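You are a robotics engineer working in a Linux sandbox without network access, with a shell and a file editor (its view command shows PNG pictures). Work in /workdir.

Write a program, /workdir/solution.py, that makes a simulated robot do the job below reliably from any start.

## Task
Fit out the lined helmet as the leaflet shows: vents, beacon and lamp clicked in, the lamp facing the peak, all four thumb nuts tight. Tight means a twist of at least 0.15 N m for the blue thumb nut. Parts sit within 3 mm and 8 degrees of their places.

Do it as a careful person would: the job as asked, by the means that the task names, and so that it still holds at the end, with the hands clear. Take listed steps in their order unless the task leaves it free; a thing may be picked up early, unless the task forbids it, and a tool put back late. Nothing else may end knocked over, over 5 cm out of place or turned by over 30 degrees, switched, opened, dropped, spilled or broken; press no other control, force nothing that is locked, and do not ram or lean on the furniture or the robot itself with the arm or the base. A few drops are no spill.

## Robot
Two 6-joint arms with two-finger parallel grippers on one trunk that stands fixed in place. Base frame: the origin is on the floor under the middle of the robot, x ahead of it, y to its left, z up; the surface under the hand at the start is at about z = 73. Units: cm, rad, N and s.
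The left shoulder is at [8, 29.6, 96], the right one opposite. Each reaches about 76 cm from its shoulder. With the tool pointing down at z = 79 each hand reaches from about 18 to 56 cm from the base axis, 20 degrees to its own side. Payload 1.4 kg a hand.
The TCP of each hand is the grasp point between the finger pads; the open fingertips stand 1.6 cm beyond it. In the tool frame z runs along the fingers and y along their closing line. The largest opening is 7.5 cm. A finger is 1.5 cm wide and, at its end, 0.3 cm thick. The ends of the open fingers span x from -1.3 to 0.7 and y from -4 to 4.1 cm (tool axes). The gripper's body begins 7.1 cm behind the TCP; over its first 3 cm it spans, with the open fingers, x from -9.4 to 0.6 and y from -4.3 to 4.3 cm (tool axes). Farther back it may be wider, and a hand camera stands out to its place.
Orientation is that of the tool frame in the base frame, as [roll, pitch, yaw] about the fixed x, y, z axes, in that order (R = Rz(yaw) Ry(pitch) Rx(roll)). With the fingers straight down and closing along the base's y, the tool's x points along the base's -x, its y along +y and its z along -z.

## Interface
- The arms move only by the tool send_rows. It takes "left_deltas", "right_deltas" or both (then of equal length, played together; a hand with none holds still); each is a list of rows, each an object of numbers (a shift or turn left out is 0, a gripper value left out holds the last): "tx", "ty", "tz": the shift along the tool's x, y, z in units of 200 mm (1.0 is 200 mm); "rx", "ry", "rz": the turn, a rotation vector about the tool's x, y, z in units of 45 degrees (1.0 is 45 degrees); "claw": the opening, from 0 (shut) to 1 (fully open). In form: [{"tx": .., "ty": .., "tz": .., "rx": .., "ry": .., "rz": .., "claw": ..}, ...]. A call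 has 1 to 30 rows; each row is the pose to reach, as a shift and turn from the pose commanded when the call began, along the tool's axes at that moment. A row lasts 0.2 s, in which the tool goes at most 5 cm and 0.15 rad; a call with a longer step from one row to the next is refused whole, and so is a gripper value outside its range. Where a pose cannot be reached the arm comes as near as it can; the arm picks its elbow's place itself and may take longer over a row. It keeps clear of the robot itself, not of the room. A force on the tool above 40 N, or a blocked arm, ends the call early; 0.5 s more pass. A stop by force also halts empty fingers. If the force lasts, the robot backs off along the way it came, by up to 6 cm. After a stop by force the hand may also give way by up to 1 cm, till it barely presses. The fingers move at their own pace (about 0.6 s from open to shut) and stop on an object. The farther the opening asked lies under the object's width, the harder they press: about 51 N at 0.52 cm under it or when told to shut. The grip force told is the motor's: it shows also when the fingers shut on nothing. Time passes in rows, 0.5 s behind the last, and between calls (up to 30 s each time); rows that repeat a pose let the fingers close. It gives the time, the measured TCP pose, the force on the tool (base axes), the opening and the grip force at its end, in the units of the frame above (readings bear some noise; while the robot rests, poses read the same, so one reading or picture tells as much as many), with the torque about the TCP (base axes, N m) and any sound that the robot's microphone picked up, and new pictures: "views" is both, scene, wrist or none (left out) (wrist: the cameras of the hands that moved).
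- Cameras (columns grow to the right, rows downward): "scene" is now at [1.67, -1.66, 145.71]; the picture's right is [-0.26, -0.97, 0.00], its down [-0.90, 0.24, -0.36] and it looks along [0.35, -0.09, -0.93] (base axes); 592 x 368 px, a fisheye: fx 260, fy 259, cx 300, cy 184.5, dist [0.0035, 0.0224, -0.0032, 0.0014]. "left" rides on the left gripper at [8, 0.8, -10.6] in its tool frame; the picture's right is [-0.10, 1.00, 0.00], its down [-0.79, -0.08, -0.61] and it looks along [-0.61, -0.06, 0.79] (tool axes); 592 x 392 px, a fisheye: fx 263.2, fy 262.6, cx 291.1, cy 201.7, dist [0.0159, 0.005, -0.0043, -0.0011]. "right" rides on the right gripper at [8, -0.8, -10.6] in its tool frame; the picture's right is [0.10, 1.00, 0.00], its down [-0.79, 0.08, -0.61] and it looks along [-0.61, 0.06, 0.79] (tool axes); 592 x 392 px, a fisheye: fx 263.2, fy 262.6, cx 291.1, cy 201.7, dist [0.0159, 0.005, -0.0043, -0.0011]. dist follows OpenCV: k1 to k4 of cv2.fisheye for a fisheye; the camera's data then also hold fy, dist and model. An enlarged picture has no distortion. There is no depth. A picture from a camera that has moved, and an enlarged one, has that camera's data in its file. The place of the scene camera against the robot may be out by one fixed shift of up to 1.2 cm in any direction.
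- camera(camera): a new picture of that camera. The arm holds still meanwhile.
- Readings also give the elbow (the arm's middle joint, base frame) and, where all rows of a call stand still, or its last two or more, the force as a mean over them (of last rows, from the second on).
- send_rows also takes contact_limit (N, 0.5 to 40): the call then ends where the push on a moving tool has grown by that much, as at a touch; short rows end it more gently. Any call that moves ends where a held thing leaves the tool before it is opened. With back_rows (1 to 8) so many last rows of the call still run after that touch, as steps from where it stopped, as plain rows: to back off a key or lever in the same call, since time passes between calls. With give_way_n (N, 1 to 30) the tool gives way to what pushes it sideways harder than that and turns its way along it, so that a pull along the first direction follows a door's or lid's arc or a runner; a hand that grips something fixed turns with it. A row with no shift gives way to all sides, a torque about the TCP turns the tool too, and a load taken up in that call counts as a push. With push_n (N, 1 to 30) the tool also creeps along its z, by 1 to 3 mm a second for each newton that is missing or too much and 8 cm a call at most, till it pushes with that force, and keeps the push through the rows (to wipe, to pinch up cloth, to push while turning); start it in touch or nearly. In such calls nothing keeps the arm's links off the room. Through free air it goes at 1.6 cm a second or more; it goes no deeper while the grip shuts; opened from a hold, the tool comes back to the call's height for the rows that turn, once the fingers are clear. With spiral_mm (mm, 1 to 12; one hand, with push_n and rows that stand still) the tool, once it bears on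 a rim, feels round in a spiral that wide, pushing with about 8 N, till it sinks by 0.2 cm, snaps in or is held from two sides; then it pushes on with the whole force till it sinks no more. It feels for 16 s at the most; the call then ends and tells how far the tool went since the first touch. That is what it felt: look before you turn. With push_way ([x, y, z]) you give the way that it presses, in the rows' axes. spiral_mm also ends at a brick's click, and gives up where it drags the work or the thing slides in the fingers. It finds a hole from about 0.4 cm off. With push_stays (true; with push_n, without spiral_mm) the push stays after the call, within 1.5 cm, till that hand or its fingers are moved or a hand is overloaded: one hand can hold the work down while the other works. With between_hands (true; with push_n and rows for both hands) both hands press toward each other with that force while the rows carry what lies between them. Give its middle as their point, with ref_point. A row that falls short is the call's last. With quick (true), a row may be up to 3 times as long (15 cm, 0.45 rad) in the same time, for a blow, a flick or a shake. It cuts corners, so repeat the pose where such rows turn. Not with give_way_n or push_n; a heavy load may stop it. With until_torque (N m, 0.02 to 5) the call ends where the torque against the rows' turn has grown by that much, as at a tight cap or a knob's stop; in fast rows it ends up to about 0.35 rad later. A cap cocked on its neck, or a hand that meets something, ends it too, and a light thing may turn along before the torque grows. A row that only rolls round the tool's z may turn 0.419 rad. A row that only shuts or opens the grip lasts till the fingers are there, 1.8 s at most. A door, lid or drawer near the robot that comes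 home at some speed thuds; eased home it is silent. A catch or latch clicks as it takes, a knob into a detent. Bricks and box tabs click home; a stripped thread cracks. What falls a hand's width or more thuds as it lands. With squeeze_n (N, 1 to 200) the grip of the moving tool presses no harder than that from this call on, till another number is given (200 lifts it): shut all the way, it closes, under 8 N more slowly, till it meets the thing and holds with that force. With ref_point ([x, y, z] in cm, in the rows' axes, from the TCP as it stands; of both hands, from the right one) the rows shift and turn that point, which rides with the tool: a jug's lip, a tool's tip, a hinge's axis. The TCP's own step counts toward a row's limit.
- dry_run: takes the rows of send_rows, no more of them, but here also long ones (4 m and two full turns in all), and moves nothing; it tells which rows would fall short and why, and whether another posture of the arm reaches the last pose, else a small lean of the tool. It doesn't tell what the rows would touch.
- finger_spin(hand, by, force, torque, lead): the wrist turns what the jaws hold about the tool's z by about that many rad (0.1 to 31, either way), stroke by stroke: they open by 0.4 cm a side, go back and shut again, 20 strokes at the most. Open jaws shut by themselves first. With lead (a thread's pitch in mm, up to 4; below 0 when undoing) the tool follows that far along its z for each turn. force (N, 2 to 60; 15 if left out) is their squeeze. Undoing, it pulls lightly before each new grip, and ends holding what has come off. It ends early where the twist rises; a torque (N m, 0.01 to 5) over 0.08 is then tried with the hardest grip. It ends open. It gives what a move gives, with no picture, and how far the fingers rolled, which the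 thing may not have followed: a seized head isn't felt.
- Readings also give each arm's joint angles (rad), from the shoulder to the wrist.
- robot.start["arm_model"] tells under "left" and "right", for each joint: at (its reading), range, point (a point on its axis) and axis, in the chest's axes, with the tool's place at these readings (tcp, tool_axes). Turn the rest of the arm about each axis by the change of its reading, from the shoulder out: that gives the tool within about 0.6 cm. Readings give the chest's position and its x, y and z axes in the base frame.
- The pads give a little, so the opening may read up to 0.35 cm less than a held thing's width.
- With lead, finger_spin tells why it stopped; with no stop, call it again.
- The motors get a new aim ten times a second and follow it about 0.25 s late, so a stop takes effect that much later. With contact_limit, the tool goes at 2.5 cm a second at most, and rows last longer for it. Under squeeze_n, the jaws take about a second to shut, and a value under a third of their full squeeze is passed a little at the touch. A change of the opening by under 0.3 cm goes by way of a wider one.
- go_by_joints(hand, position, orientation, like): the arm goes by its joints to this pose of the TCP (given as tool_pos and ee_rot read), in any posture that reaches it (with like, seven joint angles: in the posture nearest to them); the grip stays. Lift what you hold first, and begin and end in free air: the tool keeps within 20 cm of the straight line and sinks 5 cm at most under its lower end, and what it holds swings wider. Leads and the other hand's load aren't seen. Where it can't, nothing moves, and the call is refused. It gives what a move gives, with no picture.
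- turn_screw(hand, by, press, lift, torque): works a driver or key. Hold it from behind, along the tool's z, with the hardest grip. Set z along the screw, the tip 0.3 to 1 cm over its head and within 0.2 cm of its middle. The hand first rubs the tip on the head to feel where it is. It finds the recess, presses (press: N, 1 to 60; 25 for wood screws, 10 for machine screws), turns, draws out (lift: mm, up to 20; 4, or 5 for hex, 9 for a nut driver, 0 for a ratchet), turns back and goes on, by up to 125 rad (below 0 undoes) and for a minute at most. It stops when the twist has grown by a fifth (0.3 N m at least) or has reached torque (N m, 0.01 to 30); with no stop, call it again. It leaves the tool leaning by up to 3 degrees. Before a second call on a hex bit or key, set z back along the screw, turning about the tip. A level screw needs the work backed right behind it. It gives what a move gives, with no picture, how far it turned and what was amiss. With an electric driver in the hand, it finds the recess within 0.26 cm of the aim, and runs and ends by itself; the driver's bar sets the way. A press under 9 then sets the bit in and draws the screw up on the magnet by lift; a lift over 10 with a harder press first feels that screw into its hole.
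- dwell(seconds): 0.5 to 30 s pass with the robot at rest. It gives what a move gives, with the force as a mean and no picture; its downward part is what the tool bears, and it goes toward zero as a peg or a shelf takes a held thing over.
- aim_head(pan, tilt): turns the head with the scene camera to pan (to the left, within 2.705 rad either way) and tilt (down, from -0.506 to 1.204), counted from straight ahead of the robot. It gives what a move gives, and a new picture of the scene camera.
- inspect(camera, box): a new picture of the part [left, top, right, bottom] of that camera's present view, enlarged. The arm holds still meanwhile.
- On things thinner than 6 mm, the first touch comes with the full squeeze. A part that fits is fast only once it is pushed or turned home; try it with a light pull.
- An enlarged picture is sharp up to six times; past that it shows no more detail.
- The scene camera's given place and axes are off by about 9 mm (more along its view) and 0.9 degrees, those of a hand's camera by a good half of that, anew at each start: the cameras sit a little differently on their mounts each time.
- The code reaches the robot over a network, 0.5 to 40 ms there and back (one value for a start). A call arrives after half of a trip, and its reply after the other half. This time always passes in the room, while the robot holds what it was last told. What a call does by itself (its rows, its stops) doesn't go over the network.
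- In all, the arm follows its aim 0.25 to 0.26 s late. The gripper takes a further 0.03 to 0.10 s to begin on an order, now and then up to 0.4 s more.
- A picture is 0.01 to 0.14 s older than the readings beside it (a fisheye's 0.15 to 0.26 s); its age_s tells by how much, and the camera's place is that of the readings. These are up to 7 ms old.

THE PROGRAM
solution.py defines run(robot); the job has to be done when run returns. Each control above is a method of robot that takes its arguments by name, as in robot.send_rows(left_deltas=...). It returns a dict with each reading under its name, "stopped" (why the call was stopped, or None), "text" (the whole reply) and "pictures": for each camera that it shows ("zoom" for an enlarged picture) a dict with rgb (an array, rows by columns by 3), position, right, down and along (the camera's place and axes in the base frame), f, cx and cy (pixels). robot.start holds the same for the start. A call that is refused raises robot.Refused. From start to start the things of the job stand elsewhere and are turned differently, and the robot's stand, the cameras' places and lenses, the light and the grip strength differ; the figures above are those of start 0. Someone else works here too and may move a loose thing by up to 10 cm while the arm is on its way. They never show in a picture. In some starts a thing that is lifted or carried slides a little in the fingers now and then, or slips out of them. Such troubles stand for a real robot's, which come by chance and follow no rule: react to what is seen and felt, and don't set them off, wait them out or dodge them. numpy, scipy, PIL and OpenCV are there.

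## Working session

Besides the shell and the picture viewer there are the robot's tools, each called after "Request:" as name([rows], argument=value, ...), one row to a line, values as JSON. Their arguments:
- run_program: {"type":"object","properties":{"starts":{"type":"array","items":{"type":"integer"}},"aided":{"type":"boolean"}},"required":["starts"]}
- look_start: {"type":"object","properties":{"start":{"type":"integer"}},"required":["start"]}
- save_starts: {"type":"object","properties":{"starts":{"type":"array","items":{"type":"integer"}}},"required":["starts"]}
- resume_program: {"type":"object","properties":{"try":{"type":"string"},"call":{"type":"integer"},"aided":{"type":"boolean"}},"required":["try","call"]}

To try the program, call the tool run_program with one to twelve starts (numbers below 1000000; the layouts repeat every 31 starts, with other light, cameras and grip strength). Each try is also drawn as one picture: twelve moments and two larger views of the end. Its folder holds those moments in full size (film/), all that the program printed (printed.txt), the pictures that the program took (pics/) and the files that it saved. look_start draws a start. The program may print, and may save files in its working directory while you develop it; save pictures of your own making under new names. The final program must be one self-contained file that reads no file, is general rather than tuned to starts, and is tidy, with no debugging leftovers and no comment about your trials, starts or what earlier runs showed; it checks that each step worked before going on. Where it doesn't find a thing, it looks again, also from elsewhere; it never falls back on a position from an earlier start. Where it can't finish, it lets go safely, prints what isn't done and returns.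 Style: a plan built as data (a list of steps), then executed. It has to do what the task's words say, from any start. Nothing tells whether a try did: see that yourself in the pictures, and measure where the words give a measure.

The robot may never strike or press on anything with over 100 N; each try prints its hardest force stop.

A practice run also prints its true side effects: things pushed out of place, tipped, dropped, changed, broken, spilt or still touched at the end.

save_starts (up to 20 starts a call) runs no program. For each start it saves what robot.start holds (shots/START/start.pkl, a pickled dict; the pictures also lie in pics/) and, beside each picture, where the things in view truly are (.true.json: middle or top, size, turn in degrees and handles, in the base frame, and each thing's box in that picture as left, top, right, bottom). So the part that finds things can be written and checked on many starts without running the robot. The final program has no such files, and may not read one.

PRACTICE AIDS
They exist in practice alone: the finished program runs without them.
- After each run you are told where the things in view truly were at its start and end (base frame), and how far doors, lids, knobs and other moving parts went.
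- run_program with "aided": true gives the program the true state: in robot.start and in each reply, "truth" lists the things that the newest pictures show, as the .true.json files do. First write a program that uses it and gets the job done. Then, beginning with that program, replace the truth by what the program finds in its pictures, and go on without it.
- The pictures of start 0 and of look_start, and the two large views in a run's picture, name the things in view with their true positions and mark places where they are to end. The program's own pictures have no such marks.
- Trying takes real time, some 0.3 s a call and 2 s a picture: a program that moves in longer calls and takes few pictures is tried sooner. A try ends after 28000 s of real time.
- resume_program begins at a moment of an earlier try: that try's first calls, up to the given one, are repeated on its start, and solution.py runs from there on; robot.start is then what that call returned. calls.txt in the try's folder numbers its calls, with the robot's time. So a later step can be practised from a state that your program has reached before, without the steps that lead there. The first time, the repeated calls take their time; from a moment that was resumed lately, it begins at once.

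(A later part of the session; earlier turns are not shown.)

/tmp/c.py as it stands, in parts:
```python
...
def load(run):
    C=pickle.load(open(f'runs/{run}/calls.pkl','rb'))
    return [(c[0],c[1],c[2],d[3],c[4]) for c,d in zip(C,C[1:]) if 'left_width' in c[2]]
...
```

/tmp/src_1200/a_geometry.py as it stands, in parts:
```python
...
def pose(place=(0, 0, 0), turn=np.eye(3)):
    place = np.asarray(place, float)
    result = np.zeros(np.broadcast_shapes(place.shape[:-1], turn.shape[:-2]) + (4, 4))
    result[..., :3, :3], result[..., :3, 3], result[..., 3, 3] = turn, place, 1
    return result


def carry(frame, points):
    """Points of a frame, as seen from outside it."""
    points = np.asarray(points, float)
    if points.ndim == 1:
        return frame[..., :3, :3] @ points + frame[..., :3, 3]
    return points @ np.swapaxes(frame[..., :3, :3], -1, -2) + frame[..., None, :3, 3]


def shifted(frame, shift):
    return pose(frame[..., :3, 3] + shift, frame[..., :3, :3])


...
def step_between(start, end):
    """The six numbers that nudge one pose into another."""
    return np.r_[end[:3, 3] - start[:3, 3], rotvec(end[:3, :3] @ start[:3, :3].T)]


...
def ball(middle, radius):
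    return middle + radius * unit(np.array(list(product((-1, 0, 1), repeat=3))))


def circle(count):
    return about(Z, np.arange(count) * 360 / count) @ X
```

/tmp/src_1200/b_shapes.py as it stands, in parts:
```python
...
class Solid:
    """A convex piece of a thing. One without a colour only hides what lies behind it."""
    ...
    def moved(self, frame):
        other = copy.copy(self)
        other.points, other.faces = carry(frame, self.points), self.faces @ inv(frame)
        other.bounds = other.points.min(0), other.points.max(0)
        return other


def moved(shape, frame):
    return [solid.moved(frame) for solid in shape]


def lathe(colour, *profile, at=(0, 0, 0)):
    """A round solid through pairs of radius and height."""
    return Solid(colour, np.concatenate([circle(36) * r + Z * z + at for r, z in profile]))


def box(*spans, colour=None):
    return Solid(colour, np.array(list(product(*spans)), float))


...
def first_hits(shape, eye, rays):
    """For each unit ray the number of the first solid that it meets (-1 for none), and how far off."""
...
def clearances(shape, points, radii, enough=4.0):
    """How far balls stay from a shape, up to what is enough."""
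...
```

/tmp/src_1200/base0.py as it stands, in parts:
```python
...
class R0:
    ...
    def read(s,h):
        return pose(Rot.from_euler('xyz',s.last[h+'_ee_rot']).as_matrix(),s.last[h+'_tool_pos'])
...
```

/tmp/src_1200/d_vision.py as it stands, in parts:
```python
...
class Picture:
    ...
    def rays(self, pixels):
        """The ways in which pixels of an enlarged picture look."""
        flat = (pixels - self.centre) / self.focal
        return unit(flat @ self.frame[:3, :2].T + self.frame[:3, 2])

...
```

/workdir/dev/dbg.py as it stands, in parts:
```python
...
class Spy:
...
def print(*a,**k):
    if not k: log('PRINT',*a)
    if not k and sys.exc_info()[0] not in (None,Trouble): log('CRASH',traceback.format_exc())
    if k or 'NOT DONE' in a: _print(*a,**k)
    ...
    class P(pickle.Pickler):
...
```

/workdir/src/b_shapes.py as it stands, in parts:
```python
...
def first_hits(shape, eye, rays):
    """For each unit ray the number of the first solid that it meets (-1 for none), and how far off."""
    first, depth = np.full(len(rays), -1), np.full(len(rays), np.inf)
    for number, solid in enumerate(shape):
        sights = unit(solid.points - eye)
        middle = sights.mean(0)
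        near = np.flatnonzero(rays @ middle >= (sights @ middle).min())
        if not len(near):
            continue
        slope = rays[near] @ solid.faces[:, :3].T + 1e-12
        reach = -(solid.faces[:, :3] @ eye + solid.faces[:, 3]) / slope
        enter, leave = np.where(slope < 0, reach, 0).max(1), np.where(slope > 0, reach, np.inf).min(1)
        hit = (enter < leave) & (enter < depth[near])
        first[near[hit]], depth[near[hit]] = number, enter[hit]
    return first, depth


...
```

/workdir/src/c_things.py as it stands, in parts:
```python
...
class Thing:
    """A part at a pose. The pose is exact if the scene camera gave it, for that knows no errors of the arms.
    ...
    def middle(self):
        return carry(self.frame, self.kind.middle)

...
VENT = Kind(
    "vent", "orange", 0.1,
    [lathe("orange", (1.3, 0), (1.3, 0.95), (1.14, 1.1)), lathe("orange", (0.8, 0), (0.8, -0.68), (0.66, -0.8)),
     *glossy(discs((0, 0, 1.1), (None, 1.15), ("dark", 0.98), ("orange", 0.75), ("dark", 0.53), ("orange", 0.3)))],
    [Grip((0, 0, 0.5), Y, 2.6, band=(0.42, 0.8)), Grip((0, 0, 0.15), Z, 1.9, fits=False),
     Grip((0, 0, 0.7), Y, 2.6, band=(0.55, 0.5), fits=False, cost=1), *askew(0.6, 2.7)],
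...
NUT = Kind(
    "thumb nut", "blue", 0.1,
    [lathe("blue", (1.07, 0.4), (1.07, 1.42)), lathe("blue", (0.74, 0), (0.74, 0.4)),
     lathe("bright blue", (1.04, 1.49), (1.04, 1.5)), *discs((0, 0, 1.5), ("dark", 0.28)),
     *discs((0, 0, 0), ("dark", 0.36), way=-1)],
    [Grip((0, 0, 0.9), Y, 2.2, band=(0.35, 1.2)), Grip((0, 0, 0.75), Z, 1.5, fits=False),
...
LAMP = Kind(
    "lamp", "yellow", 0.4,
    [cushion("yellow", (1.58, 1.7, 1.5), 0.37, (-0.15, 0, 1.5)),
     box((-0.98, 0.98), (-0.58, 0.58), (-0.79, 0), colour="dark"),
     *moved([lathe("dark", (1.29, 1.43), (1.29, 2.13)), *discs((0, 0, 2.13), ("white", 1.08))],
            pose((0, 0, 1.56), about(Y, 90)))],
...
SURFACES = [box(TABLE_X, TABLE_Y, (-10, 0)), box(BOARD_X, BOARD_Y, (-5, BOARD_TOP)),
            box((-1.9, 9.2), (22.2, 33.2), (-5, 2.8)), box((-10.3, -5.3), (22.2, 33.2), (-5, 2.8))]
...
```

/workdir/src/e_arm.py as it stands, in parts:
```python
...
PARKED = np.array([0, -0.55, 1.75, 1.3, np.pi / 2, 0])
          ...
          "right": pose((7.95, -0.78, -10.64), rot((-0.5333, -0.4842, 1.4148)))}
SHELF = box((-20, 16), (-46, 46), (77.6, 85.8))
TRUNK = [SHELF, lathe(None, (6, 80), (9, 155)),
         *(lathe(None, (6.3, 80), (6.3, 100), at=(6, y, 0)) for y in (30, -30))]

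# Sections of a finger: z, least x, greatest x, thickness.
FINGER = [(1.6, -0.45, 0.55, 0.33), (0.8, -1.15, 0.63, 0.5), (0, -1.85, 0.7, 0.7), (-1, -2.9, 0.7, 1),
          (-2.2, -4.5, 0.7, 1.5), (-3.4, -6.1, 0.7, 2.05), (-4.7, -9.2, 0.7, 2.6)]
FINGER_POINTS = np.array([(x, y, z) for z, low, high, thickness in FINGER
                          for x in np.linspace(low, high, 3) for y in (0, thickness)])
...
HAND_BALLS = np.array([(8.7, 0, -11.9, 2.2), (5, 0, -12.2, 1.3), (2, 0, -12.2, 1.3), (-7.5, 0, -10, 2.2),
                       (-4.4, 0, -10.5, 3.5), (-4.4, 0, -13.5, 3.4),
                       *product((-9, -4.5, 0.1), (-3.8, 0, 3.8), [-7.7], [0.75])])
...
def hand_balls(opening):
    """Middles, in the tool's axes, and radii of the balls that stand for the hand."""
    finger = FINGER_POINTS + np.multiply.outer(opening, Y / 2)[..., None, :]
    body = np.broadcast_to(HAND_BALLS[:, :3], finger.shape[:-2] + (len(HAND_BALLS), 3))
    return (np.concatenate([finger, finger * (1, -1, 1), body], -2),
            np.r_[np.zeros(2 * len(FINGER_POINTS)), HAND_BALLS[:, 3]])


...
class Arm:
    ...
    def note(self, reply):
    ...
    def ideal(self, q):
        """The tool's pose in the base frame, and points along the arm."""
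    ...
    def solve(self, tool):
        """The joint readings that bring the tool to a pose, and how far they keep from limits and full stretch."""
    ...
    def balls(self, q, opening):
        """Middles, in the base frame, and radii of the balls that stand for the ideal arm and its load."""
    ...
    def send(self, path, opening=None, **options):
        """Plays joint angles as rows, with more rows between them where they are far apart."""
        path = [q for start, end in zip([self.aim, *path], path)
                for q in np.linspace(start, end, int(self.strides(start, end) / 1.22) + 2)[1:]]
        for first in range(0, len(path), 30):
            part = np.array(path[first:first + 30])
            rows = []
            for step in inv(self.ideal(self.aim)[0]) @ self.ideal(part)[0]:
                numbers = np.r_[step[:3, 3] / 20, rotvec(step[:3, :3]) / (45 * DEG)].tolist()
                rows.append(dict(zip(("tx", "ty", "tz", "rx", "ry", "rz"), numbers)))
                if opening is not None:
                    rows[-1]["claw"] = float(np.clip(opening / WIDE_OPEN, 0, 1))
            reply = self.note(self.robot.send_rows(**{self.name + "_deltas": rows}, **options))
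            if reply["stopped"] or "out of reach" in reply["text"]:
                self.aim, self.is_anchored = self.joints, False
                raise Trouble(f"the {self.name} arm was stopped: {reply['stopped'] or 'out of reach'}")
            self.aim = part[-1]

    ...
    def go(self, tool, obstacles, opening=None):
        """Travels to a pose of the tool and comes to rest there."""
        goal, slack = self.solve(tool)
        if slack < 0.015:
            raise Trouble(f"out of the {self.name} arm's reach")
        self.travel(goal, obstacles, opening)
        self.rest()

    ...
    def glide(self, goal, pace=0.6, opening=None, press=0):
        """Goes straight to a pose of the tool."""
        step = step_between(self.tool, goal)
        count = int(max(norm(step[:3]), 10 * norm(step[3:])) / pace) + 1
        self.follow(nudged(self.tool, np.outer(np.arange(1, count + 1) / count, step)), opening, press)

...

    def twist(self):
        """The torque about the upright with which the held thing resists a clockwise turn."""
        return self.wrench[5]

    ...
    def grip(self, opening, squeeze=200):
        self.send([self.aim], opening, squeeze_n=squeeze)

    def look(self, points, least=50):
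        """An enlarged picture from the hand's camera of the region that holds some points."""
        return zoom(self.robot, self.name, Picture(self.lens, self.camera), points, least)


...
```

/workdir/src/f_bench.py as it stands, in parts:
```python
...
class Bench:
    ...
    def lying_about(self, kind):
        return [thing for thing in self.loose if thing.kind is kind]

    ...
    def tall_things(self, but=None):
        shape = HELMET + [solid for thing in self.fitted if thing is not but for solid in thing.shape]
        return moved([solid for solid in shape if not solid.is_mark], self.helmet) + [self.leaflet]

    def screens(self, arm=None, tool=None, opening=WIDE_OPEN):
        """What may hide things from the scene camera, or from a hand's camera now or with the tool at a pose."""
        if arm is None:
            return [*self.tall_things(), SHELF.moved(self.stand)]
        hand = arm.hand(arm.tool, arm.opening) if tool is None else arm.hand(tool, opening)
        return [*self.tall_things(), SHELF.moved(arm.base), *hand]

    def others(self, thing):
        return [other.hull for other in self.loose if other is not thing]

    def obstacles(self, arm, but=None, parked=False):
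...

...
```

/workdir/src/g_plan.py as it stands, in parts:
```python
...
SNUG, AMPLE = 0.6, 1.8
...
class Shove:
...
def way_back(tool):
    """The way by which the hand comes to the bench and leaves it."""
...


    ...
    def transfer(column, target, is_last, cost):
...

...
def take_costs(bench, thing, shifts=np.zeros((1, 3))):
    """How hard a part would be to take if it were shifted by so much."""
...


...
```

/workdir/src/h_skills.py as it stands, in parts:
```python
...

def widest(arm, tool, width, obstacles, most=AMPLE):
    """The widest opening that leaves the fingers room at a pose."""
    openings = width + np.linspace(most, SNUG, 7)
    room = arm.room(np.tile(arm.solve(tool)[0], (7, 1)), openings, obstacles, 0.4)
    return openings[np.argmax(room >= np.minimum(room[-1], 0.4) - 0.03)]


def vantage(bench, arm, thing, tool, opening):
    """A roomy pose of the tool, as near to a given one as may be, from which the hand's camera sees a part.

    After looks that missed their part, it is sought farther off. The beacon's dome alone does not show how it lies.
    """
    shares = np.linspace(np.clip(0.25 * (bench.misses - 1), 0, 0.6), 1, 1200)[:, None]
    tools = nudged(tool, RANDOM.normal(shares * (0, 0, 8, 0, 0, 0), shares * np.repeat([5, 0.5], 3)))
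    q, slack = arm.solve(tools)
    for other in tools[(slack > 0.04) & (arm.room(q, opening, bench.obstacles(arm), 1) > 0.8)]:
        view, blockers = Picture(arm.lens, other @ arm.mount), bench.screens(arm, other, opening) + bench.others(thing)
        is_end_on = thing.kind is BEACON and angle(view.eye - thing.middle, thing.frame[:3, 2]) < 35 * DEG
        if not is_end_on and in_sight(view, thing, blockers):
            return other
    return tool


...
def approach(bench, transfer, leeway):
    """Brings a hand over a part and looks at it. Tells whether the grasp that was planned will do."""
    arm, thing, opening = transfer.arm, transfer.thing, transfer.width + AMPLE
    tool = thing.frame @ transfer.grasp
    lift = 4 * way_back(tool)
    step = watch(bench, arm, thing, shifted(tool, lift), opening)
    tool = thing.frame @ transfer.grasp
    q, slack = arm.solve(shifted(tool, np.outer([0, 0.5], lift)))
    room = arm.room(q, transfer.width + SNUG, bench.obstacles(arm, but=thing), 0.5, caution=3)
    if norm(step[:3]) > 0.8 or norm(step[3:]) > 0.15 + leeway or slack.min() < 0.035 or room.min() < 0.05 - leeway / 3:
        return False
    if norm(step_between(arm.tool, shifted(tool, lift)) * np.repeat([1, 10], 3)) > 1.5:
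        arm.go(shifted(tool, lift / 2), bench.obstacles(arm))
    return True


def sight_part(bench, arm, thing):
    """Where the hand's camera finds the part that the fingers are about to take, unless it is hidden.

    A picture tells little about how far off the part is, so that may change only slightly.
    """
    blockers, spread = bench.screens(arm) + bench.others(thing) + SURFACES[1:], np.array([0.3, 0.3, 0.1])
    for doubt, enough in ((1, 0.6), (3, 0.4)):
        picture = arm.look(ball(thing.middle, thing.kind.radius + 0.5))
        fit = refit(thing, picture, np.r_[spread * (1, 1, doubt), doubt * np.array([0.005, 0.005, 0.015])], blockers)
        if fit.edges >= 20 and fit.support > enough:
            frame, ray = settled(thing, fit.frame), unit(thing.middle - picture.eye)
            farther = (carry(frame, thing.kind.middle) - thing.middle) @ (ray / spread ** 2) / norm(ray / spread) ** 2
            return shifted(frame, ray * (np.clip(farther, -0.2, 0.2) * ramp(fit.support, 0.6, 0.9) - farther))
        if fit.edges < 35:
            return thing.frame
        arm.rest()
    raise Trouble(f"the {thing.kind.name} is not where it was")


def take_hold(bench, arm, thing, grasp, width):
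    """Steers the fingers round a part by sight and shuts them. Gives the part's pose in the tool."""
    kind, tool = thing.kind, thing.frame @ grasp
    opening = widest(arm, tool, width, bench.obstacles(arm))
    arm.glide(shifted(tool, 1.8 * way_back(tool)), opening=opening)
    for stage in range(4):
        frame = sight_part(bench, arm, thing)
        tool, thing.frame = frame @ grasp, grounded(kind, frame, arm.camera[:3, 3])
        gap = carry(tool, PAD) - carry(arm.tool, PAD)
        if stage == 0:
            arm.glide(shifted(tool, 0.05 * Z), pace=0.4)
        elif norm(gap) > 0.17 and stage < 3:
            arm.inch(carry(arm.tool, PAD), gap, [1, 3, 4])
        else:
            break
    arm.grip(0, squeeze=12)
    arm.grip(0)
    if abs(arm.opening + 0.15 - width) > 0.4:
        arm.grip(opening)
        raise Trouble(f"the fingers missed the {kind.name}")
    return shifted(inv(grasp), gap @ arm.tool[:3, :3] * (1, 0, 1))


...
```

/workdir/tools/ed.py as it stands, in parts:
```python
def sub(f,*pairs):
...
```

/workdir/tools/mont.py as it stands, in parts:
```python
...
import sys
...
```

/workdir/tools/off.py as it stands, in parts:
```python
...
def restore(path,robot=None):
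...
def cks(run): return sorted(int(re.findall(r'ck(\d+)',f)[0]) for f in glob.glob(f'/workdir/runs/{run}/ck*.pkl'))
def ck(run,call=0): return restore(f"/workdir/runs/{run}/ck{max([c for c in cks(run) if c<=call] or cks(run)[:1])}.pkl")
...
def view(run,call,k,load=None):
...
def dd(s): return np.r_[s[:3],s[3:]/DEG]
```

View /tmp/m.png

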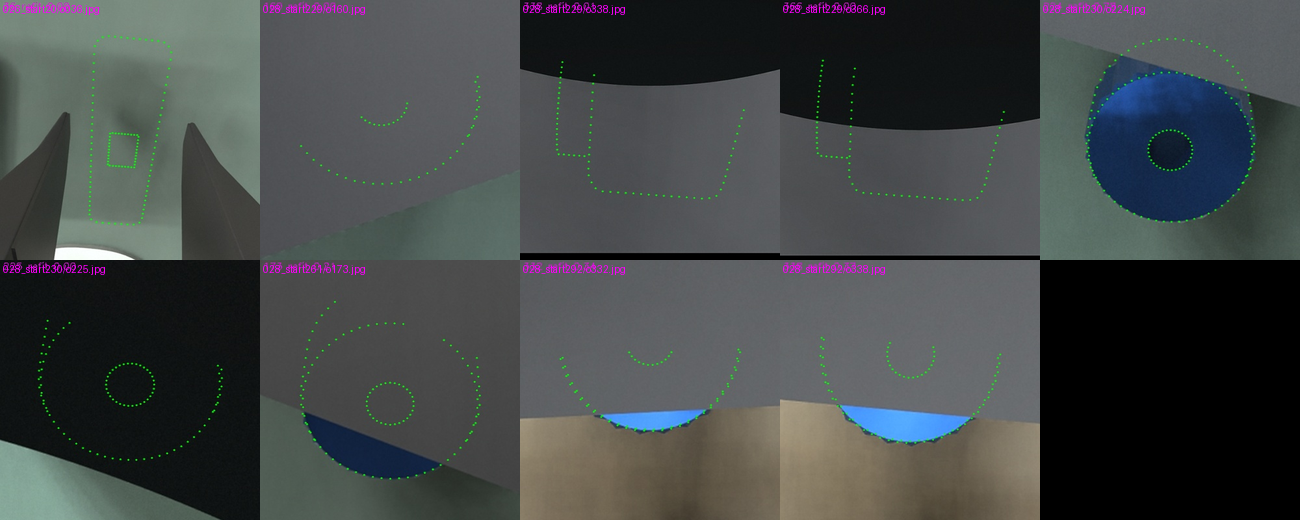

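```bash
cd /workdir; cat > /tmp/s6.py <<'E'
exec(open('/workdir/tools/off.py').read())
S=[box((-20,16.25),(-46,46),(77.6,86)),*TRUNK[2:]]
fs=[]
for run,hy,call in [('028_start229',-10,1269),('028_start229',-10,1367),('028_start230',10,743),('028_start292',10,608)]:
    for k in (0,1):
        bench,arm,p=view(run,call,k)
        if np.abs(arm.joints-PARKED).max()>0.1: break
    true=pose((-37.5,-hy,-73)); print(run,call,arm.name,'eye base',carry(inv(true),p.eye),p.frame[:3,2])
    U=np.moveaxis(np.indices(p.size[::-1]//8)[::-1],0,-1).reshape(-1,2)*8
    f,d=first_hits(moved(S,true),p.eye,p.rays(U)); im=p.rgb.copy(); print(d.min(),d[np.isfinite(d)].max())
    for u,i in zip(U,f):
        if i>=0: cv2.circle(im,tuple(int(v) for v in u),1,[(255,0,0),(0,255,0),(0,255,0)][i],-1)
    cv2.imwrite(f'/tmp/e{call}.png',im[...,::-1]); fs.append(f'/tmp/e{call}.png')
E
python3 /tmp/s6.py; python3 tools/mont.py /tmp/m.png 4 350 /tmp/e1269.png /tmp/e1367.png /tmp/e743.png /tmp/e608.png
```

```text
028_start229 1269 right eye base [11.95 11.24 87.28] [ 0.61  0.28 -0.74]
1.4038907385777422 1.8413494185091792
028_start229 1367 right eye base [11.96 11.2  87.17] [ 0.6   0.28 -0.75]
1.2816516478698954 1.6730907539120397
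028_start230 743 left eye base [ 15.2  -19.29  86.9 ] [ 0.52  0.15 -0.84]
0.9419314109207004 1.1648501270497666
028_start292 608 left eye base [12.3  18.48 87.79] [ 0.45 -0.   -0.89]
1.8186874416034036 2.333220938813267
```

View /tmp/m.png

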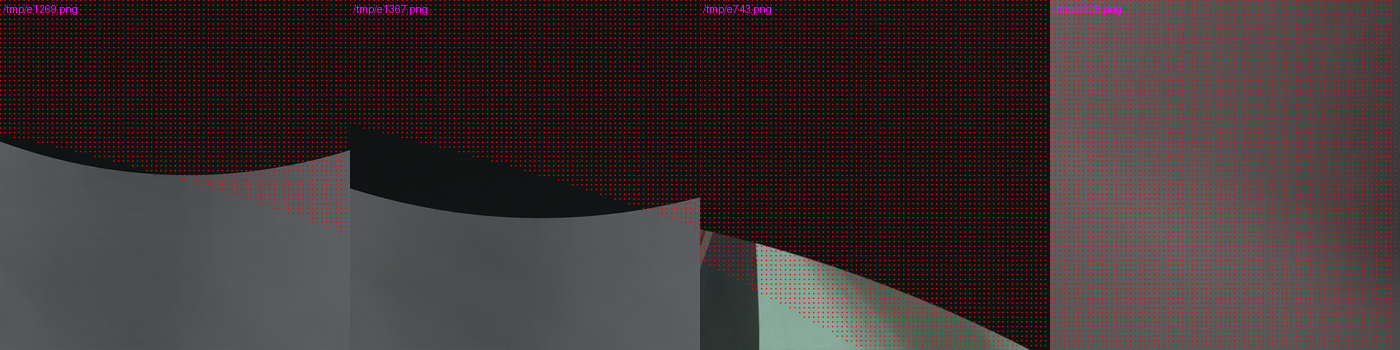

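```bash
cd /workdir; cat > /tmp/s7.py <<'E'
exec(open('/workdir/tools/off.py').read())
S=[box((-20,16.25),(-46,46),(77.6,86))]
for d in sorted(glob.glob('/workdir/runs/02[4-8]_start*')):
    run=d.split('/')[-1]; lay=int(run.split('start')[1])%31
    if lay not in (12,13,15): continue
    true=pose((-37.5,{12:10,13:-10,15:0}[lay],-73))
    try: C=pickle.load(open(d+'/calls.pkl','rb'))
    except: continue
    bench,_=ck(run,600)
    for i,c in enumerate(C[:-1]):
        if c[1]!='send_rows' or c[0]<100: continue
        for k,arm in enumerate(bench.arms):
            old=arm.joints; arm.load=None; arm.note({**c[2],'text':''})
            if np.abs(old-arm.joints).max()<0.003: continue
            T=inv(true)@arm.tool; P,r=hand_balls(arm.opening); g=clearances(S,carry(T,P),r); j=g.argmin()
            if g[j]<0.55: 
                cam=carry(T,np.array([(9.66,y,-9.32) for y in (-1.5,1.5)]))
                print(run,c[0],arm.name[0],f'gap {g[j]:.2f}',P[j].round(1),carry(T,P[j]).round(1),'boxgap',clearances(S,cam,0).min().round(2),'up',T[2,:3],'F',arm.wrench[:3],'lag',((C[i+1][3][k]-arm.joints)*1e3).round()[1:5])
E
python3 /tmp/s7.py | cut -c1-200 | sed 's/  */ /g' | head -70
```

```text
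024_start136 993 r gap 0.47 [ 8.7 0. -11.9] [ 12.4 -41. 88.7] boxgap 0.41 up [ 0.25 -0. -0.97] F [-0.3 0.1 -0.3] lag [ 8. -2. -4. -3.]
024_start137 167 l gap 0.51 [-9.2 4.2 -4.7] [15.3 0.9 86.5] boxgap 4.0 up [-0.1 -0.13 -0.99] F [-1. 1.7 0. ] lag [-0. 6. -7. -3.]
024_start137 168 l gap 0.50 [-9.2 4.2 -4.7] [15.3 -4.4 86.5] boxgap 4.0 up [-0.09 -0.12 -0.99] F [-0.9 2.3 -0.5] lag [ 2. -7. 4. -8.]
024_start137 169 l gap 0.39 [-9.2 4.2 -4.7] [15.5 -4. 86.4] boxgap 4.0 up [-0.09 -0.12 -0.99] F [ 0.7 -1.6 -0.5] lag [-11. 5. 2. 1.]
025_start167 925 r gap 0.48 [ 8.7 0. -11.9] [ 12.6 -42.1 88.7] boxgap 0.44 up [ 0.26 0. -0.96] F [ 1.2 -0.9 -0.4] lag [-3. 5. -0. 3.]
026_start198 407 r gap 0.52 [ 8.7 0. -11.9] [ 14. -23.9 88.7] boxgap 0.23 up [ 0.09 -0. -1. ] F [0.1 0.2 0.6] lag [-2. 0. 3. 0.]
026_start199 149 r gap 0.50 [0.6 0.5 0.8] [ 16.7 -30.5 77.5] boxgap 4.0 up [ 0.03 0.78 -0.63] F [-0.5 1.1 -1.2] lag [-8. -2. 6. 5.]
028_start229 350 r gap 0.16 [ 0.7 4.8 -4.7] [16.3 9.7 86.2] boxgap 4.0 up [-0. -0.01 -1. ] F [-2.4 -8.1 0.3] lag [ 7. -2. -2. -0.]
028_start229 354 r gap 0.15 [ 0.7 4.6 -4.7] [16.4 9.7 85.3] boxgap 4.0 up [-0. -0.01 -1. ] F [-0.2 -0.7 0.8] lag [0. 0. 0. 0.]
028_start229 540 r gap 0.50 [ 0.7 4.6 -4.7] [ 16.8 -25. 82.7] boxgap 2.1 up [ 0.1 0. -1. ] F [-1. 0.2 0.8] lag [ 1. 1. -5. -6.]
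028_start229 542 r gap 0.41 [ 0.7 4.6 -4.7] [ 16.7 -25.1 80.9] boxgap 0.34 up [ 0.09 0. -1. ] F [-1.3 0.3 0.9] lag [ 2. 6. -7. -6.]
028_start229 544 r gap 0.50 [ 0.7 4.6 -4.7] [ 16.8 -25.1 80.8] boxgap 0.17 up [ 0.08 -0. -1. ] F [ 1.1 -0.1 -1.2] lag [-11. 3. -2. -6.]
028_start229 1082 r gap 0.49 [ 8.7 0. -11.9] [ 12.6 -42.9 88.7] boxgap 0.43 up [ 0.25 -0. -0.97] F [-1.6 -0.3 0. ] lag [-2. -1. -4. -3.]
028_start229 1268 r gap 0.52 [ 8.7 0. -11.9] [11.2 11.7 88.7] boxgap 0.07 up [-0.09 0. -1. ] F [0.9 0.8 0.4] lag [ 6. 4. -2. 3.]
028_start229 1366 r gap 0.44 [ 8.7 0. -11.9] [11.2 11.6 88.6] boxgap -0.01 up [-0.08 -0. -1. ] F [-0.5 -0.4 0.4] lag [ 1. 7. -8. -2.]
028_start230 373 l gap 0.38 [ 0.7 3. -1. ] [16.6 6.4 77.8] boxgap 1.61 up [ 0.18 -0. -0.98] F [ 0.9 -0.1 1.2] lag [ 6. 1. -0. -2.]
028_start230 375 l gap 0.00 [ 8.7 0. -11.9] [11.1 2.4 88.2] boxgap -0.18 up [ 0.17 0. -0.98] F [-0.4 1.4 1.2] lag [ 3. 5. -5. 2.]
028_start230 377 l gap -0.11 [ 8.7 0. -11.9] [10.9 2.5 88.1] boxgap -0.3 up [ 0.17 0.01 -0.98] F [ 1.6 -0.1 2.5] lag [ 1. 1. -2. 1.]
028_start261 136 l gap 0.18 [0.6 0.5 0.8] [16.4 5.7 78. ] boxgap 3.41 up [ 0.19 0.07 -0.98] F [0.3 0.3 2.3] lag [15. 5. -9. 9.]
028_start261 138 l gap 0.30 [ 0.7 1.5 -2.2] [16.6 6.7 77.8] boxgap 0.12 up [ 0.18 0.08 -0.98] F [ 0.7 -0.6 1. ] lag [ 13. 8. -11. 7.]
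028_start261 139 l gap 0.22 [ 0.7 1.5 -2.2] [16.5 3.3 77.7] boxgap 0.06 up [ 0.19 0.09 -0.98] F [-1. 2.4 0.5] lag [ 9. -2. -8. -3.]
028_start261 140 l gap 0.35 [ 0.7 1.5 -2.2] [16.6 3.8 77.9] boxgap 0.32 up [ 0.19 0.09 -0.98] F [ 0.7 -0.6 -0.1] lag [-0. 9. -9. 5.]
028_start261 142 l gap 0.42 [0.6 0.5 0.8] [16.7 2.9 78.1] boxgap 3.56 up [ 0.19 0.08 -0.98] F [ 0.9 -0.7 -0.4] lag [-3. 3. -7. 3.]
028_start261 406 l gap 0.05 [ 8.7 0. -11.9] [10.8 0.5 88.2] boxgap -0.13 up [ 0.18 0. -0.98] F [ 1. -0.9 0.6] lag [ 5. 3. -5. 0.]
028_start261 408 l gap -0.11 [ 8.7 0. -11.9] [10.8 0.5 88.1] boxgap -0.28 up [ 0.17 0. -0.98] F [ 1.7 -0.6 1.3] lag [ 3. -1. 4. 0.]
028_start261 1071 r gap 0.30 [0.7 2.7 0. ] [ 16.3 -25.7 77.3] boxgap 3.9 up [ 0.51 -0. -0.86] F [ 1. -0.1 -4.1] lag [ -7. 5. -10. -5.]
028_start261 1074 r gap 0.37 [ 0.7 3. -1. ] [ 16.6 -25.3 77.9] boxgap 3.64 up [ 0.5 0. -0.86] F [ 1.2 0.1 -0.4] lag [-0. 2. -5. -5.]
028_start261 1078 r gap 0.49 [ 0.7 3.5 -2.2] [ 16.7 -24.7 77.3] boxgap 2.02 up [ 0.51 0. -0.86] F [-1. 0.2 2.6] lag [ 3. 8. -12. 0.]
028_start261 1085 r gap 0.20 [0.6 2.5 0.8] [ 16.4 -25.9 77.6] boxgap 4.0 up [ 0.5 -0. -0.86] F [ 1.6 -0.3 -1.5] lag [-6. -3. 6. -2.]
028_start292 383 l gap 0.20 [ 0.1 3.8 -7.7] [17.2 42.3 86. ] boxgap 3.36 up [ 0.05 -0.46 -0.89] F [ 0.9 -0.3 -2.8] lag [ 1. -7. -2. -6.]
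028_start292 541 l gap 0.47 [-9. -3.8 -7.7] [17.5 -2.1 79.9] boxgap 4.0 up [ 0.35 -0.32 -0.88] F [0.1 0.1 1. ] lag [ 4. 5. -3. 4.]
028_start292 542 l gap 0.32 [-9. -3.8 -7.7] [17.3 1.5 80. ] boxgap 4.0 up [ 0.34 -0.32 -0.88] F [-0.5 -0.2 -0.6] lag [-2. -4. 1. 7.]
028_start292 543 l gap 0.30 [-9. -3.8 -7.7] [17.3 1.1 80. ] boxgap 4.0 up [ 0.34 -0.32 -0.88] F [-1.8 4.2 1.2] lag [ 6. -5. 2. -3.]
028_start292 605 l gap 0.50 [ 0.7 4.1 -4.7] [16.7 22.7 80.8] boxgap 1.95 up [ 0.26 -0.19 -0.95] F [-0.5 0.5 1.9] lag [ 9. -1. -1. 6.]
028_start292 607 l gap 0.35 [ 0.7 4. -4.7] [16.6 22.5 79.5] boxgap 0.64 up [ 0.26 -0.19 -0.95] F [-0.7 3.6 10.8] lag [ 27. 2. -28. 6.]
028_start292 609 l gap 0.16 [ 0.7 4.1 -4.7] [16.4 22.4 79.1] boxgap 0.5 up [ 0.28 -0.19 -0.94] F [-0.6 0.7 -0.1] lag [0. 0. 0. 0.]
028_start292 611 l gap 0.53 [ 0.7 4.1 -4.7] [16.8 22.9 82. ] boxgap 3.38 up [ 0.28 -0.19 -0.94] F [-0.6 0.2 -1.6] lag [-6. -6. 11. 6.]
028_start292 631 l gap 0.46 [ 0.7 4.7 -4.7] [16.7 23.3 80.8] boxgap 2.14 up [ 0.26 -0.19 -0.95] F [ 0.8 1.1 -0.4] lag [-9. 7. -3. 6.]
028_start292 633 l gap 0.52 [ 0.7 4.1 -4.7] [16.8 22.8 80.8] boxgap 1.94 up [ 0.25 -0.19 -0.95] F [1. 1.2 0.9] lag [ 4. -1. -2. 5.]
028_start292 635 l gap 0.33 [ 0.7 4.1 -4.7] [16.6 22.6 79.2] boxgap 0.39 up [ 0.26 -0.19 -0.95] F [-0.9 0.7 4.3] lag [ 11. 2. -16. 3.]
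028_start292 637 l gap 0.32 [ 0.7 4.1 -4.7] [16.6 22.5 79.2] boxgap 0.39 up [ 0.27 -0.19 -0.95] F [0. 2.8 6. ] lag [ 14. 4. -33. -2.]
028_start292 639 l gap 0.34 [ 0.7 4.1 -4.7] [16.6 22.5 79.1] boxgap 0.36 up [ 0.27 -0.19 -0.94] F [0.7 3.8 7.7] lag [ 13. 4. -35. 12.]
028_start292 664 l gap 0.31 [ 8.7 0. -11.9] [ 14.2 -20.9 88.5] boxgap 0.01 up [ 0.09 0. -1. ] F [-0.1 0.4 0.6] lag [ 1. 1. 1. -2.]
028_start292 665 l gap 0.45 [ 8.7 0. -11.9] [ 14.3 -20.8 88.6] boxgap 0.16 up [ 0.09 0. -1. ] F [ 2.8 -6.6 -0.1] lag [ 5. -1. -2. -2.]
028_start292 1251 r gap 0.38 [0.7 2.7 0. ] [ 16.6 -25.7 77.5] boxgap 4.0 up [ 0.5 0. -0.86] F [ 2.4 0.4 -1.8] lag [ 6. -2. -1. 5.]
```

```bash
cd /workdir; cat > /tmp/s8.py <<'E'
exec(open('/workdir/tools/off.py').read())
run='028_start292'
C={c[0]:c for c in pickle.load(open(f'/workdir/runs/{run}/calls.pkl','rb'))}
bench,_=ck(run,1274)
for c in (1272,1273,1274):
  for arm in bench.arms:
    if 'left_width' not in C[c][2]: continue
    arm.note({**C[c][2],'text':''}); arm.load=None
    T,L=arm.ideal(arm.joints); print(c,C[c][1],arm.name,arm.joints,arm.opening,T[:3,3],T[:3,2],T[:3,0])
arm=bench.arms[0]; T,L=arm.ideal(arm.joints); print(L)
P,r=arm.balls(arm.joints,arm.opening)
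for S in TRUNK:
    g=clearances([S],P,r,9)
    for j in np.argsort(g)[:4]: print(g[j].round(2),P[j],r[j],carry(inv(T),P[j]))
    print()
E
python3 /tmp/s8.py
```

```text
1272 dwell left [-0.   -0.56  1.76  1.29  1.57 -0.  ] 7.5 [ 25.7   30.02 110.98] [ 0.6 -0.  -0.8] [-0.8  0.  -0.6]
1272 dwell right [0.35 0.21 2.65 0.2  1.04 1.65] 4.16 [ 22.58 -10.94  80.43] [-0.11  0.5  -0.86] [-0.26  0.82  0.51]
1273 send_rows left [-0.   -0.56  1.76  1.29  1.57 -0.  ] 7.5 [ 25.67  30.02 111.02] [ 0.6 -0.  -0.8] [-0.8  0.  -0.6]
1273 send_rows right [ 0.01 -0.54  1.75  1.29  1.57  0.01] 4.16 [ 25.93 -29.75 110.86] [ 0.59  0.01 -0.81] [-0.81  0.   -0.59]
1274 send_rows left [ 1.18  0.81  1.34  0.85  1.54 -0.07] 4.0 [ 22.58 -10.66  81.4 ] [ 0.03 -0.14 -0.99] [-0.31  0.94 -0.14]
1274 send_rows right [ 0.   -0.54  1.75  1.3   1.57  0.01] 4.16 [ 25.88 -29.84 110.94] [ 0.59  0.01 -0.8 ] [-0.8   0.   -0.59]
[[ 14.05  10.47 114.2 ]
 [ 16.31   4.97 112.11]
 [ 18.58  -0.53 110.01]
 [ 20.84  -6.03 107.92]
 [ 23.11 -11.53 105.82]
 [ 23.5  -12.48  98.49]
 [ 25.95 -18.43  99.4 ]]
1.88 [ 17.86 -10.8   86.04] 0.0 [ 0.7 -4.6 -4.7]
2.42 [ 18.42 -10.81  84.74] 0.0 [ 0.7  -4.05 -3.4 ]
2.97 [ 18.97 -10.8   83.54] 0.0 [ 0.7 -3.5 -2.2]
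3.48 [ 19.48 -10.81  82.35] 0.0 [ 0.7 -3.  -1. ]

4.98 [ 16.31   4.97 112.11] 4.8 [ 12.33  -1.59 -32.74]
5.36 [ 14.05  10.47 114.2 ] 4.8 [ 17.91  -2.05 -35.64]
6.57 [ 18.58  -0.53 110.01] 4.8 [  6.75  -1.13 -29.84]
9.0 [ 24.66 -10.68  79.85] 0.0 [-0.45  2.    1.6 ]

9.0 [ 24.66 -10.68  79.85] 0.0 [-0.45  2.    1.6 ]
9.0 [ 24.97 -10.58  79.84] 0.0 [-0.45  2.33  1.6 ]
9.0 [ 24.5  -10.21  79.78] 0.0 [0.05 2.   1.6 ]
9.0 [ 24.82 -10.11  79.77] 0.0 [0.05 2.33 1.6 ]

9.0 [ 24.66 -10.68  79.85] 0.0 [-0.45  2.    1.6 ]
9.0 [ 24.97 -10.58  79.84] 0.0 [-0.45  2.33  1.6 ]
9.0 [ 24.5  -10.21  79.78] 0.0 [0.05 2.   1.6 ]
9.0 [ 24.82 -10.11  79.77] 0.0 [0.05 2.33 1.6 ]
```

```bash
cd /workdir; cp -r src /tmp/src_1300; python3 - <<'E'
import sys; sys.path.insert(0,'tools'); from ed import sub
sub('b',('''        middle = sights.mean(0)
        near = np.flatnonzero(rays @ middle >= (sights @ middle).min())
''','''        middle = sights.mean(0)
        widest = (sights @ middle).min()
        near = np.flatnonzero(rays @ middle >= (widest if widest > 0 else -1))
'''))
sub('e',('''SHELF = box((-20, 16), (-46, 46), (77.6, 85.8))
TRUNK = [SHELF, lathe(None, (6, 80), (9, 155)),
         *(lathe(None, (6.3, 80), (6.3, 100), at=(6, y, 0)) for y in (30, -30))]
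''','''TRUNK = [box((-20, 16), (-46, 46), (77.6, 85.8)), lathe(None, (6, 80), (9, 155)),
         *(lathe(None, (6.3, 80), (6.3, 100), at=(6, y, 0)) for y in (30, -30))]
SHELF_SECTION = np.array([(16.25, 0, 86), (16.25, 0, 85.3), (14.8, 0, 77.7), (-20, 0, 77.7), (-20, 0, 86)])
'''),
('''            np.r_[np.zeros(2 * len(FINGER_POINTS)), HAND_BALLS[:, 3]])''',
 '''            np.r_[np.tile(0.1 * (FINGER_POINTS[:, 2] == FINGER[-1][0]), 2), HAND_BALLS[:, 3]])'''),
('''        """Plays joint angles as rows, with more rows between them where they are far apart."""
''','''        """Plays joint angles as rows, with more rows between them where they are far apart.

        The fingers are narrowed first, for the robot keeps clear of itself by the opening that a call begins with.
        """
        if len(path) > 1 and opening is not None and opening < self.opening - 0.15:
            self.grip(opening)
'''))
sub('f',('''        if arm is None:
            return [*self.tall_things(), SHELF.moved(self.stand)]
        hand = arm.hand(arm.tool, arm.opening) if tool is None else arm.hand(tool, opening)
        return [*self.tall_things(), SHELF.moved(arm.base), *hand]
''','''        hand = [] if arm is None else arm.hand(arm.tool, arm.opening) if tool is None else arm.hand(tool, opening)
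        return [*self.tall_things(), self.shelf(), *hand]
'''),
('''    def screens(self,''','''    def shelf(self, margin=0.25):
        """The shelf that the arms stand on. Each arm tells best where its own end of it is."""
        section = SHELF_SECTION + margin * (X + Z / 2)
        left, right = (carry(arm.base, section + arm.shoulder * Y) for arm in self.arms)
        return Solid(None, np.r_[left + 0.27 * (left - right), right + 0.27 * (right - left)])

    def screens(self,'''))
sub('h',(('def widest(','\n\n\ndef vantage'),'''def widest(arm, tools, width, obstacles, most=AMPLE):
    """The widest opening that leaves the fingers room at some poses."""
    openings, q = width + np.linspace(most, SNUG, 7), arm.solve(np.array(tools))[0]
    room = np.array([arm.room(q, opening, obstacles, 0.4) for opening in openings])
    return openings[(room >= room[-1] - 0.03).all(1).argmax()]'''))
E
grep -n "widest\|SHELF" src/[a-j]_*.py dev/dbg.py; cat tools/ed.py; sed -n 18,32p src/h_skills.py
```

```text
src/b_shapes.py:64:        widest = (sights @ middle).min()
src/b_shapes.py:65:        near = np.flatnonzero(rays @ middle >= (widest if widest > 0 else -1))
src/e_arm.py:17:SHELF_SECTION = np.array([(16.25, 0, 86), (16.25, 0, 85.3), (14.8, 0, 77.7), (-20, 0, 77.7), (-20, 0, 86)])
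src/f_bench.py:189:        section = SHELF_SECTION + margin * (X + Z / 2)
src/h_skills.py:20:def widest(arm, tools, width, obstacles, most=AMPLE):
src/h_skills.py:21:    """The widest opening that leaves the fingers room at some poses."""
src/h_skills.py:121:    opening = widest(arm, tool, width, bench.obstacles(arm))
src/h_skills.py:154:    arm.grip(widest(arm, arm.tool, arm.opening - 0.3, bench.obstacles(arm)) + 0.1)
src/i_fitting.py:177:    opening = min(widest(arm, tool, 2.2, bench.obstacles(arm, but=nut), 1.4) for tool in tools)
def sub(f,*pairs):
    import glob
    f=(glob.glob(f'/workdir/src/{f}_*.py') or [f])[0]; s=open(f).read()
    for a,b in pairs:
        if isinstance(a,tuple):
            assert s.count(a[0])==1,(f,a[0],s.count(a[0])); i=s.index(a[0]); j=s.index(a[1],i+1) if a[1] else len(s); s=s[:i]+b+s[j:]
        else:
            assert s.count(a)==1,(f,a,s.count(a)); s=s.replace(a,b)
    open(f,'w').write(s)


def widest(arm, tools, width, obstacles, most=AMPLE):
    """The widest opening that leaves the fingers room at some poses."""
    openings, q = width + np.linspace(most, SNUG, 7), arm.solve(np.array(tools))[0]
    room = np.array([arm.room(q, opening, obstacles, 0.4) for opening in openings])
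    return openings[(room >= room[-1] - 0.03).all(1).argmax()]


def vantage(bench, arm, thing, tool, opening):
    """A roomy pose of the tool, as near to a given one as may be, from which the hand's camera sees a part.

    After looks that missed their part, it is sought farther off. The beacon's dome alone does not show how it lies.
    """
    shares = np.linspace(np.clip(0.25 * (bench.misses - 1), 0, 0.6), 1, 1200)[:, None]
```

```bash
cd /workdir; python3 - <<'E'
import sys; sys.path.insert(0,'tools'); from ed import sub
sub('b',('''        widest = (sights @ middle).min()
        near = np.flatnonzero(rays @ middle >= (widest if widest > 0 else -1))''','''        rim = (sights @ middle).min()
        near = np.flatnonzero(rays @ middle >= (rim if rim > 0 else -1))'''))
sub('h',('''    opening = widest(arm, tool, width, bench.obstacles(arm))
    arm.glide(shifted(tool, 1.8 * way_back(tool)), opening=opening)
''','''    over = shifted(tool, 1.8 * way_back(tool))
    opening = widest(arm, [tool, over], width, bench.obstacles(arm))
    arm.glide(over, opening=opening)
'''),
('widest(arm, arm.tool, arm.opening','widest(arm, [arm.tool], arm.opening'),
('''        elif norm(gap) > 0.17 and stage < 3:''','''        elif norm(gap) > 0.17 and stage < 3 and not arm.is_bearing():'''),
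('''    q, slack = arm.solve(shifted(tool, np.outer([0, 0.5], lift)))
    room = arm.room(q, transfer.width + SNUG, bench.obstacles(arm, but=thing), 0.5, caution=3)
''','''    tools, around = shifted(tool, np.outer([0, 0.5], lift)), bench.obstacles(arm, but=thing)
    q, slack = arm.solve(tools)
    room = arm.room(q, transfer.width + SNUG, around, 0.5, caution=3)
'''),
('''        arm.go(shifted(tool, lift / 2), bench.obstacles(arm))''','''        arm.go(tools[1], bench.obstacles(arm), widest(arm, tools, transfer.width, around))'''),
(('''    blockers, spread = bench.screens(arm) + bench.others(thing) + SURFACES''','''        if fit.edges >= 20'''),
'''    blockers, spread = bench.screens(arm) + bench.others(thing) + SURFACES[1:], np.array([0.3, 0.3, 0.1])
    for doubt, enough, starts in ((1, 0.6, []), (3, 0.4, shifted(thing.frame, 0.3 * circle(4)))):
        picture = arm.look(ball(thing.middle, thing.kind.radius + 0.5))
        play = np.r_[spread * (1, 1, doubt), doubt * np.array([0.005, 0.005, 0.015])]
        fit = max((refit(thing, picture, play, [*blockers, bench.shelf(0.25 * doubt)], start=start)
                   for start in (thing.frame, *starts)), key=lambda fit: fit.support)
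'''))
sub('i',('min(widest(arm, tool, 2.2, bench.obstacles(arm, but=nut), 1.4) for tool in tools)','widest(arm, tools, 2.2, bench.obstacles(arm, but=nut), 1.4)'))
sub('e',('''    def twist(self):''','''    def is_bearing(self):
        """Whether the hand presses down on something, by more than friction can feign."""
        return self.wrench[2] > 7

    def twist(self):'''))
E
cat > /tmp/s9.py <<'E'
exec(open('/workdir/tools/off.py').read())
for run,calls,kind,at in [('028_start229',(248,250),VENT,(14.66,10.37,.96)),('028_start229',(306,308),VENT,(-16.56,20.08,2.16)),('028_start229',(336,338),VENT,(-16.38,20.1,2.16)),
   ('028_start261',(943,945),NUT,(-20.77,-38.41,.75)),('028_start261',(986,988),NUT,(-20.77,-38.41,.75)),('028_start261',(1075,1077),NUT,(-20.7,-38.36,.75)),('028_start229',(1269,1271),LAMP,(-17.06,24.99,3.1)),('028_start230',(743,745),NUT,(-16.43,-27.43,1.95))]:
    for k in (0,1):
        bench,arm,p=view(run,calls[0],k)
        if np.abs(arm.joints-PARKED).max()>0.1: break
    pics=[view(run,c,k)[2] for c in calls]
    arm.look=lambda *a: pics.pop(0); arm.rest=lambda:0
    t=min(bench.lying_about(kind)+[Thing(kind,pose((99,0,0)))],key=lambda t:norm(t.middle-at)); t.frame=shifted(t.frame,at-t.middle)
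    if t in bench.loose: bench.loose.remove(t)
    f0=refit
    def refit(*a,**k):
        r=f0(*a,**k); print(f'({r.support:.2f} {r.edges})',end=' '); return r
    try: print(run,calls,dd(step_between(t.frame,sight_part(bench,arm,t))))
    except Trouble as e: print(run,calls,e)
    refit=f0
E
python3 /tmp/s9.py
```

```text
(0.93 179) 028_start229 (248, 250) [-0.18  0.1  -0.1  -0.   -0.    0.  ]
(0.00 0) 028_start229 (306, 308) [0. 0. 0. 0. 0. 0.]
(0.00 0) 028_start229 (336, 338) [0. 0. 0. 0. 0. 0.]
(0.00 0) 028_start261 (943, 945) [0. 0. 0. 0. 0. 0.]
(0.00 0) 028_start261 (986, 988) [0. 0. 0. 0. 0. 0.]
(0.00 0) 028_start261 (1075, 1077) [0. 0. 0. 0. 0. 0.]
(0.00 0) 028_start229 (1269, 1271) [0. 0. 0. 0. 0. 0.]
(0.00 0) 028_start230 (743, 745) [0. 0. 0. 0. 0. 0.]
```

```bash
cd /workdir; cat > /tmp/s10.py <<'E'
import sys,glob,pickle
src=sys.argv[1]
s=open('/workdir/tools/off.py').read().replace('/workdir/src',src); exec(s)
out={}
for lay in range(21):
    ds=[d for d in sorted(glob.glob('/workdir/runs/02[4-8]_start*')) if int(d.split('start')[1])%31==lay and len(cks(d.split('/')[-1]))>4]
    if not ds: continue
    run=ds[-1].split('/')[-1]
    b=restore(f'/workdir/runs/{run}/ck{cks(run)[0]}.pkl')[0]; b2=restore(f'/workdir/runs/{run}/ck{cks(run)[1]}.pkl')[0]
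    if len(b2.loose)>len(b.loose): b=b2
    for t in b.loose: out[lay,t.kind.name,*t.middle[:2].round(1)]=take_costs(b,t)[0]
pickle.dump(out,open(sys.argv[2],'wb'))
E
(OMP_NUM_THREADS=1 python3 /tmp/s10.py /tmp/src_1300 /tmp/o1.pkl &  OMP_NUM_THREADS=1 python3 /tmp/s10.py /workdir/src /tmp/o2.pkl; wait); python3 - <<'E'
import pickle
a,b=(pickle.load(open(f'/tmp/o{k}.pkl','rb')) for k in (1,2)); print(len(a))
for k in a:
    if abs(a[k]-b[k])>0.25 or b[k]>3: print(*k,round(a[k],1),round(b[k],1))
E
```

```text
252
0 beacon 14.8 7.6 0.1 0.5
1 vent 16.9 7.6 3.1 3.1
2 vent 16.9 3.9 inf inf
3 thumb nut 14.5 -0.8 inf inf
7 vent 15.0 4.5 1.6 4.6
9 beacon 20.8 33.7 4.0 4.0
13 thumb nut -21.0 -38.4 inf inf
13 thumb nut -20.2 -3.7 3.2 inf
14 vent 16.8 9.1 inf inf
20 vent 15.8 7.0 inf inf<stdin>:4: RuntimeWarning: invalid value encountered in scalar subtract
```

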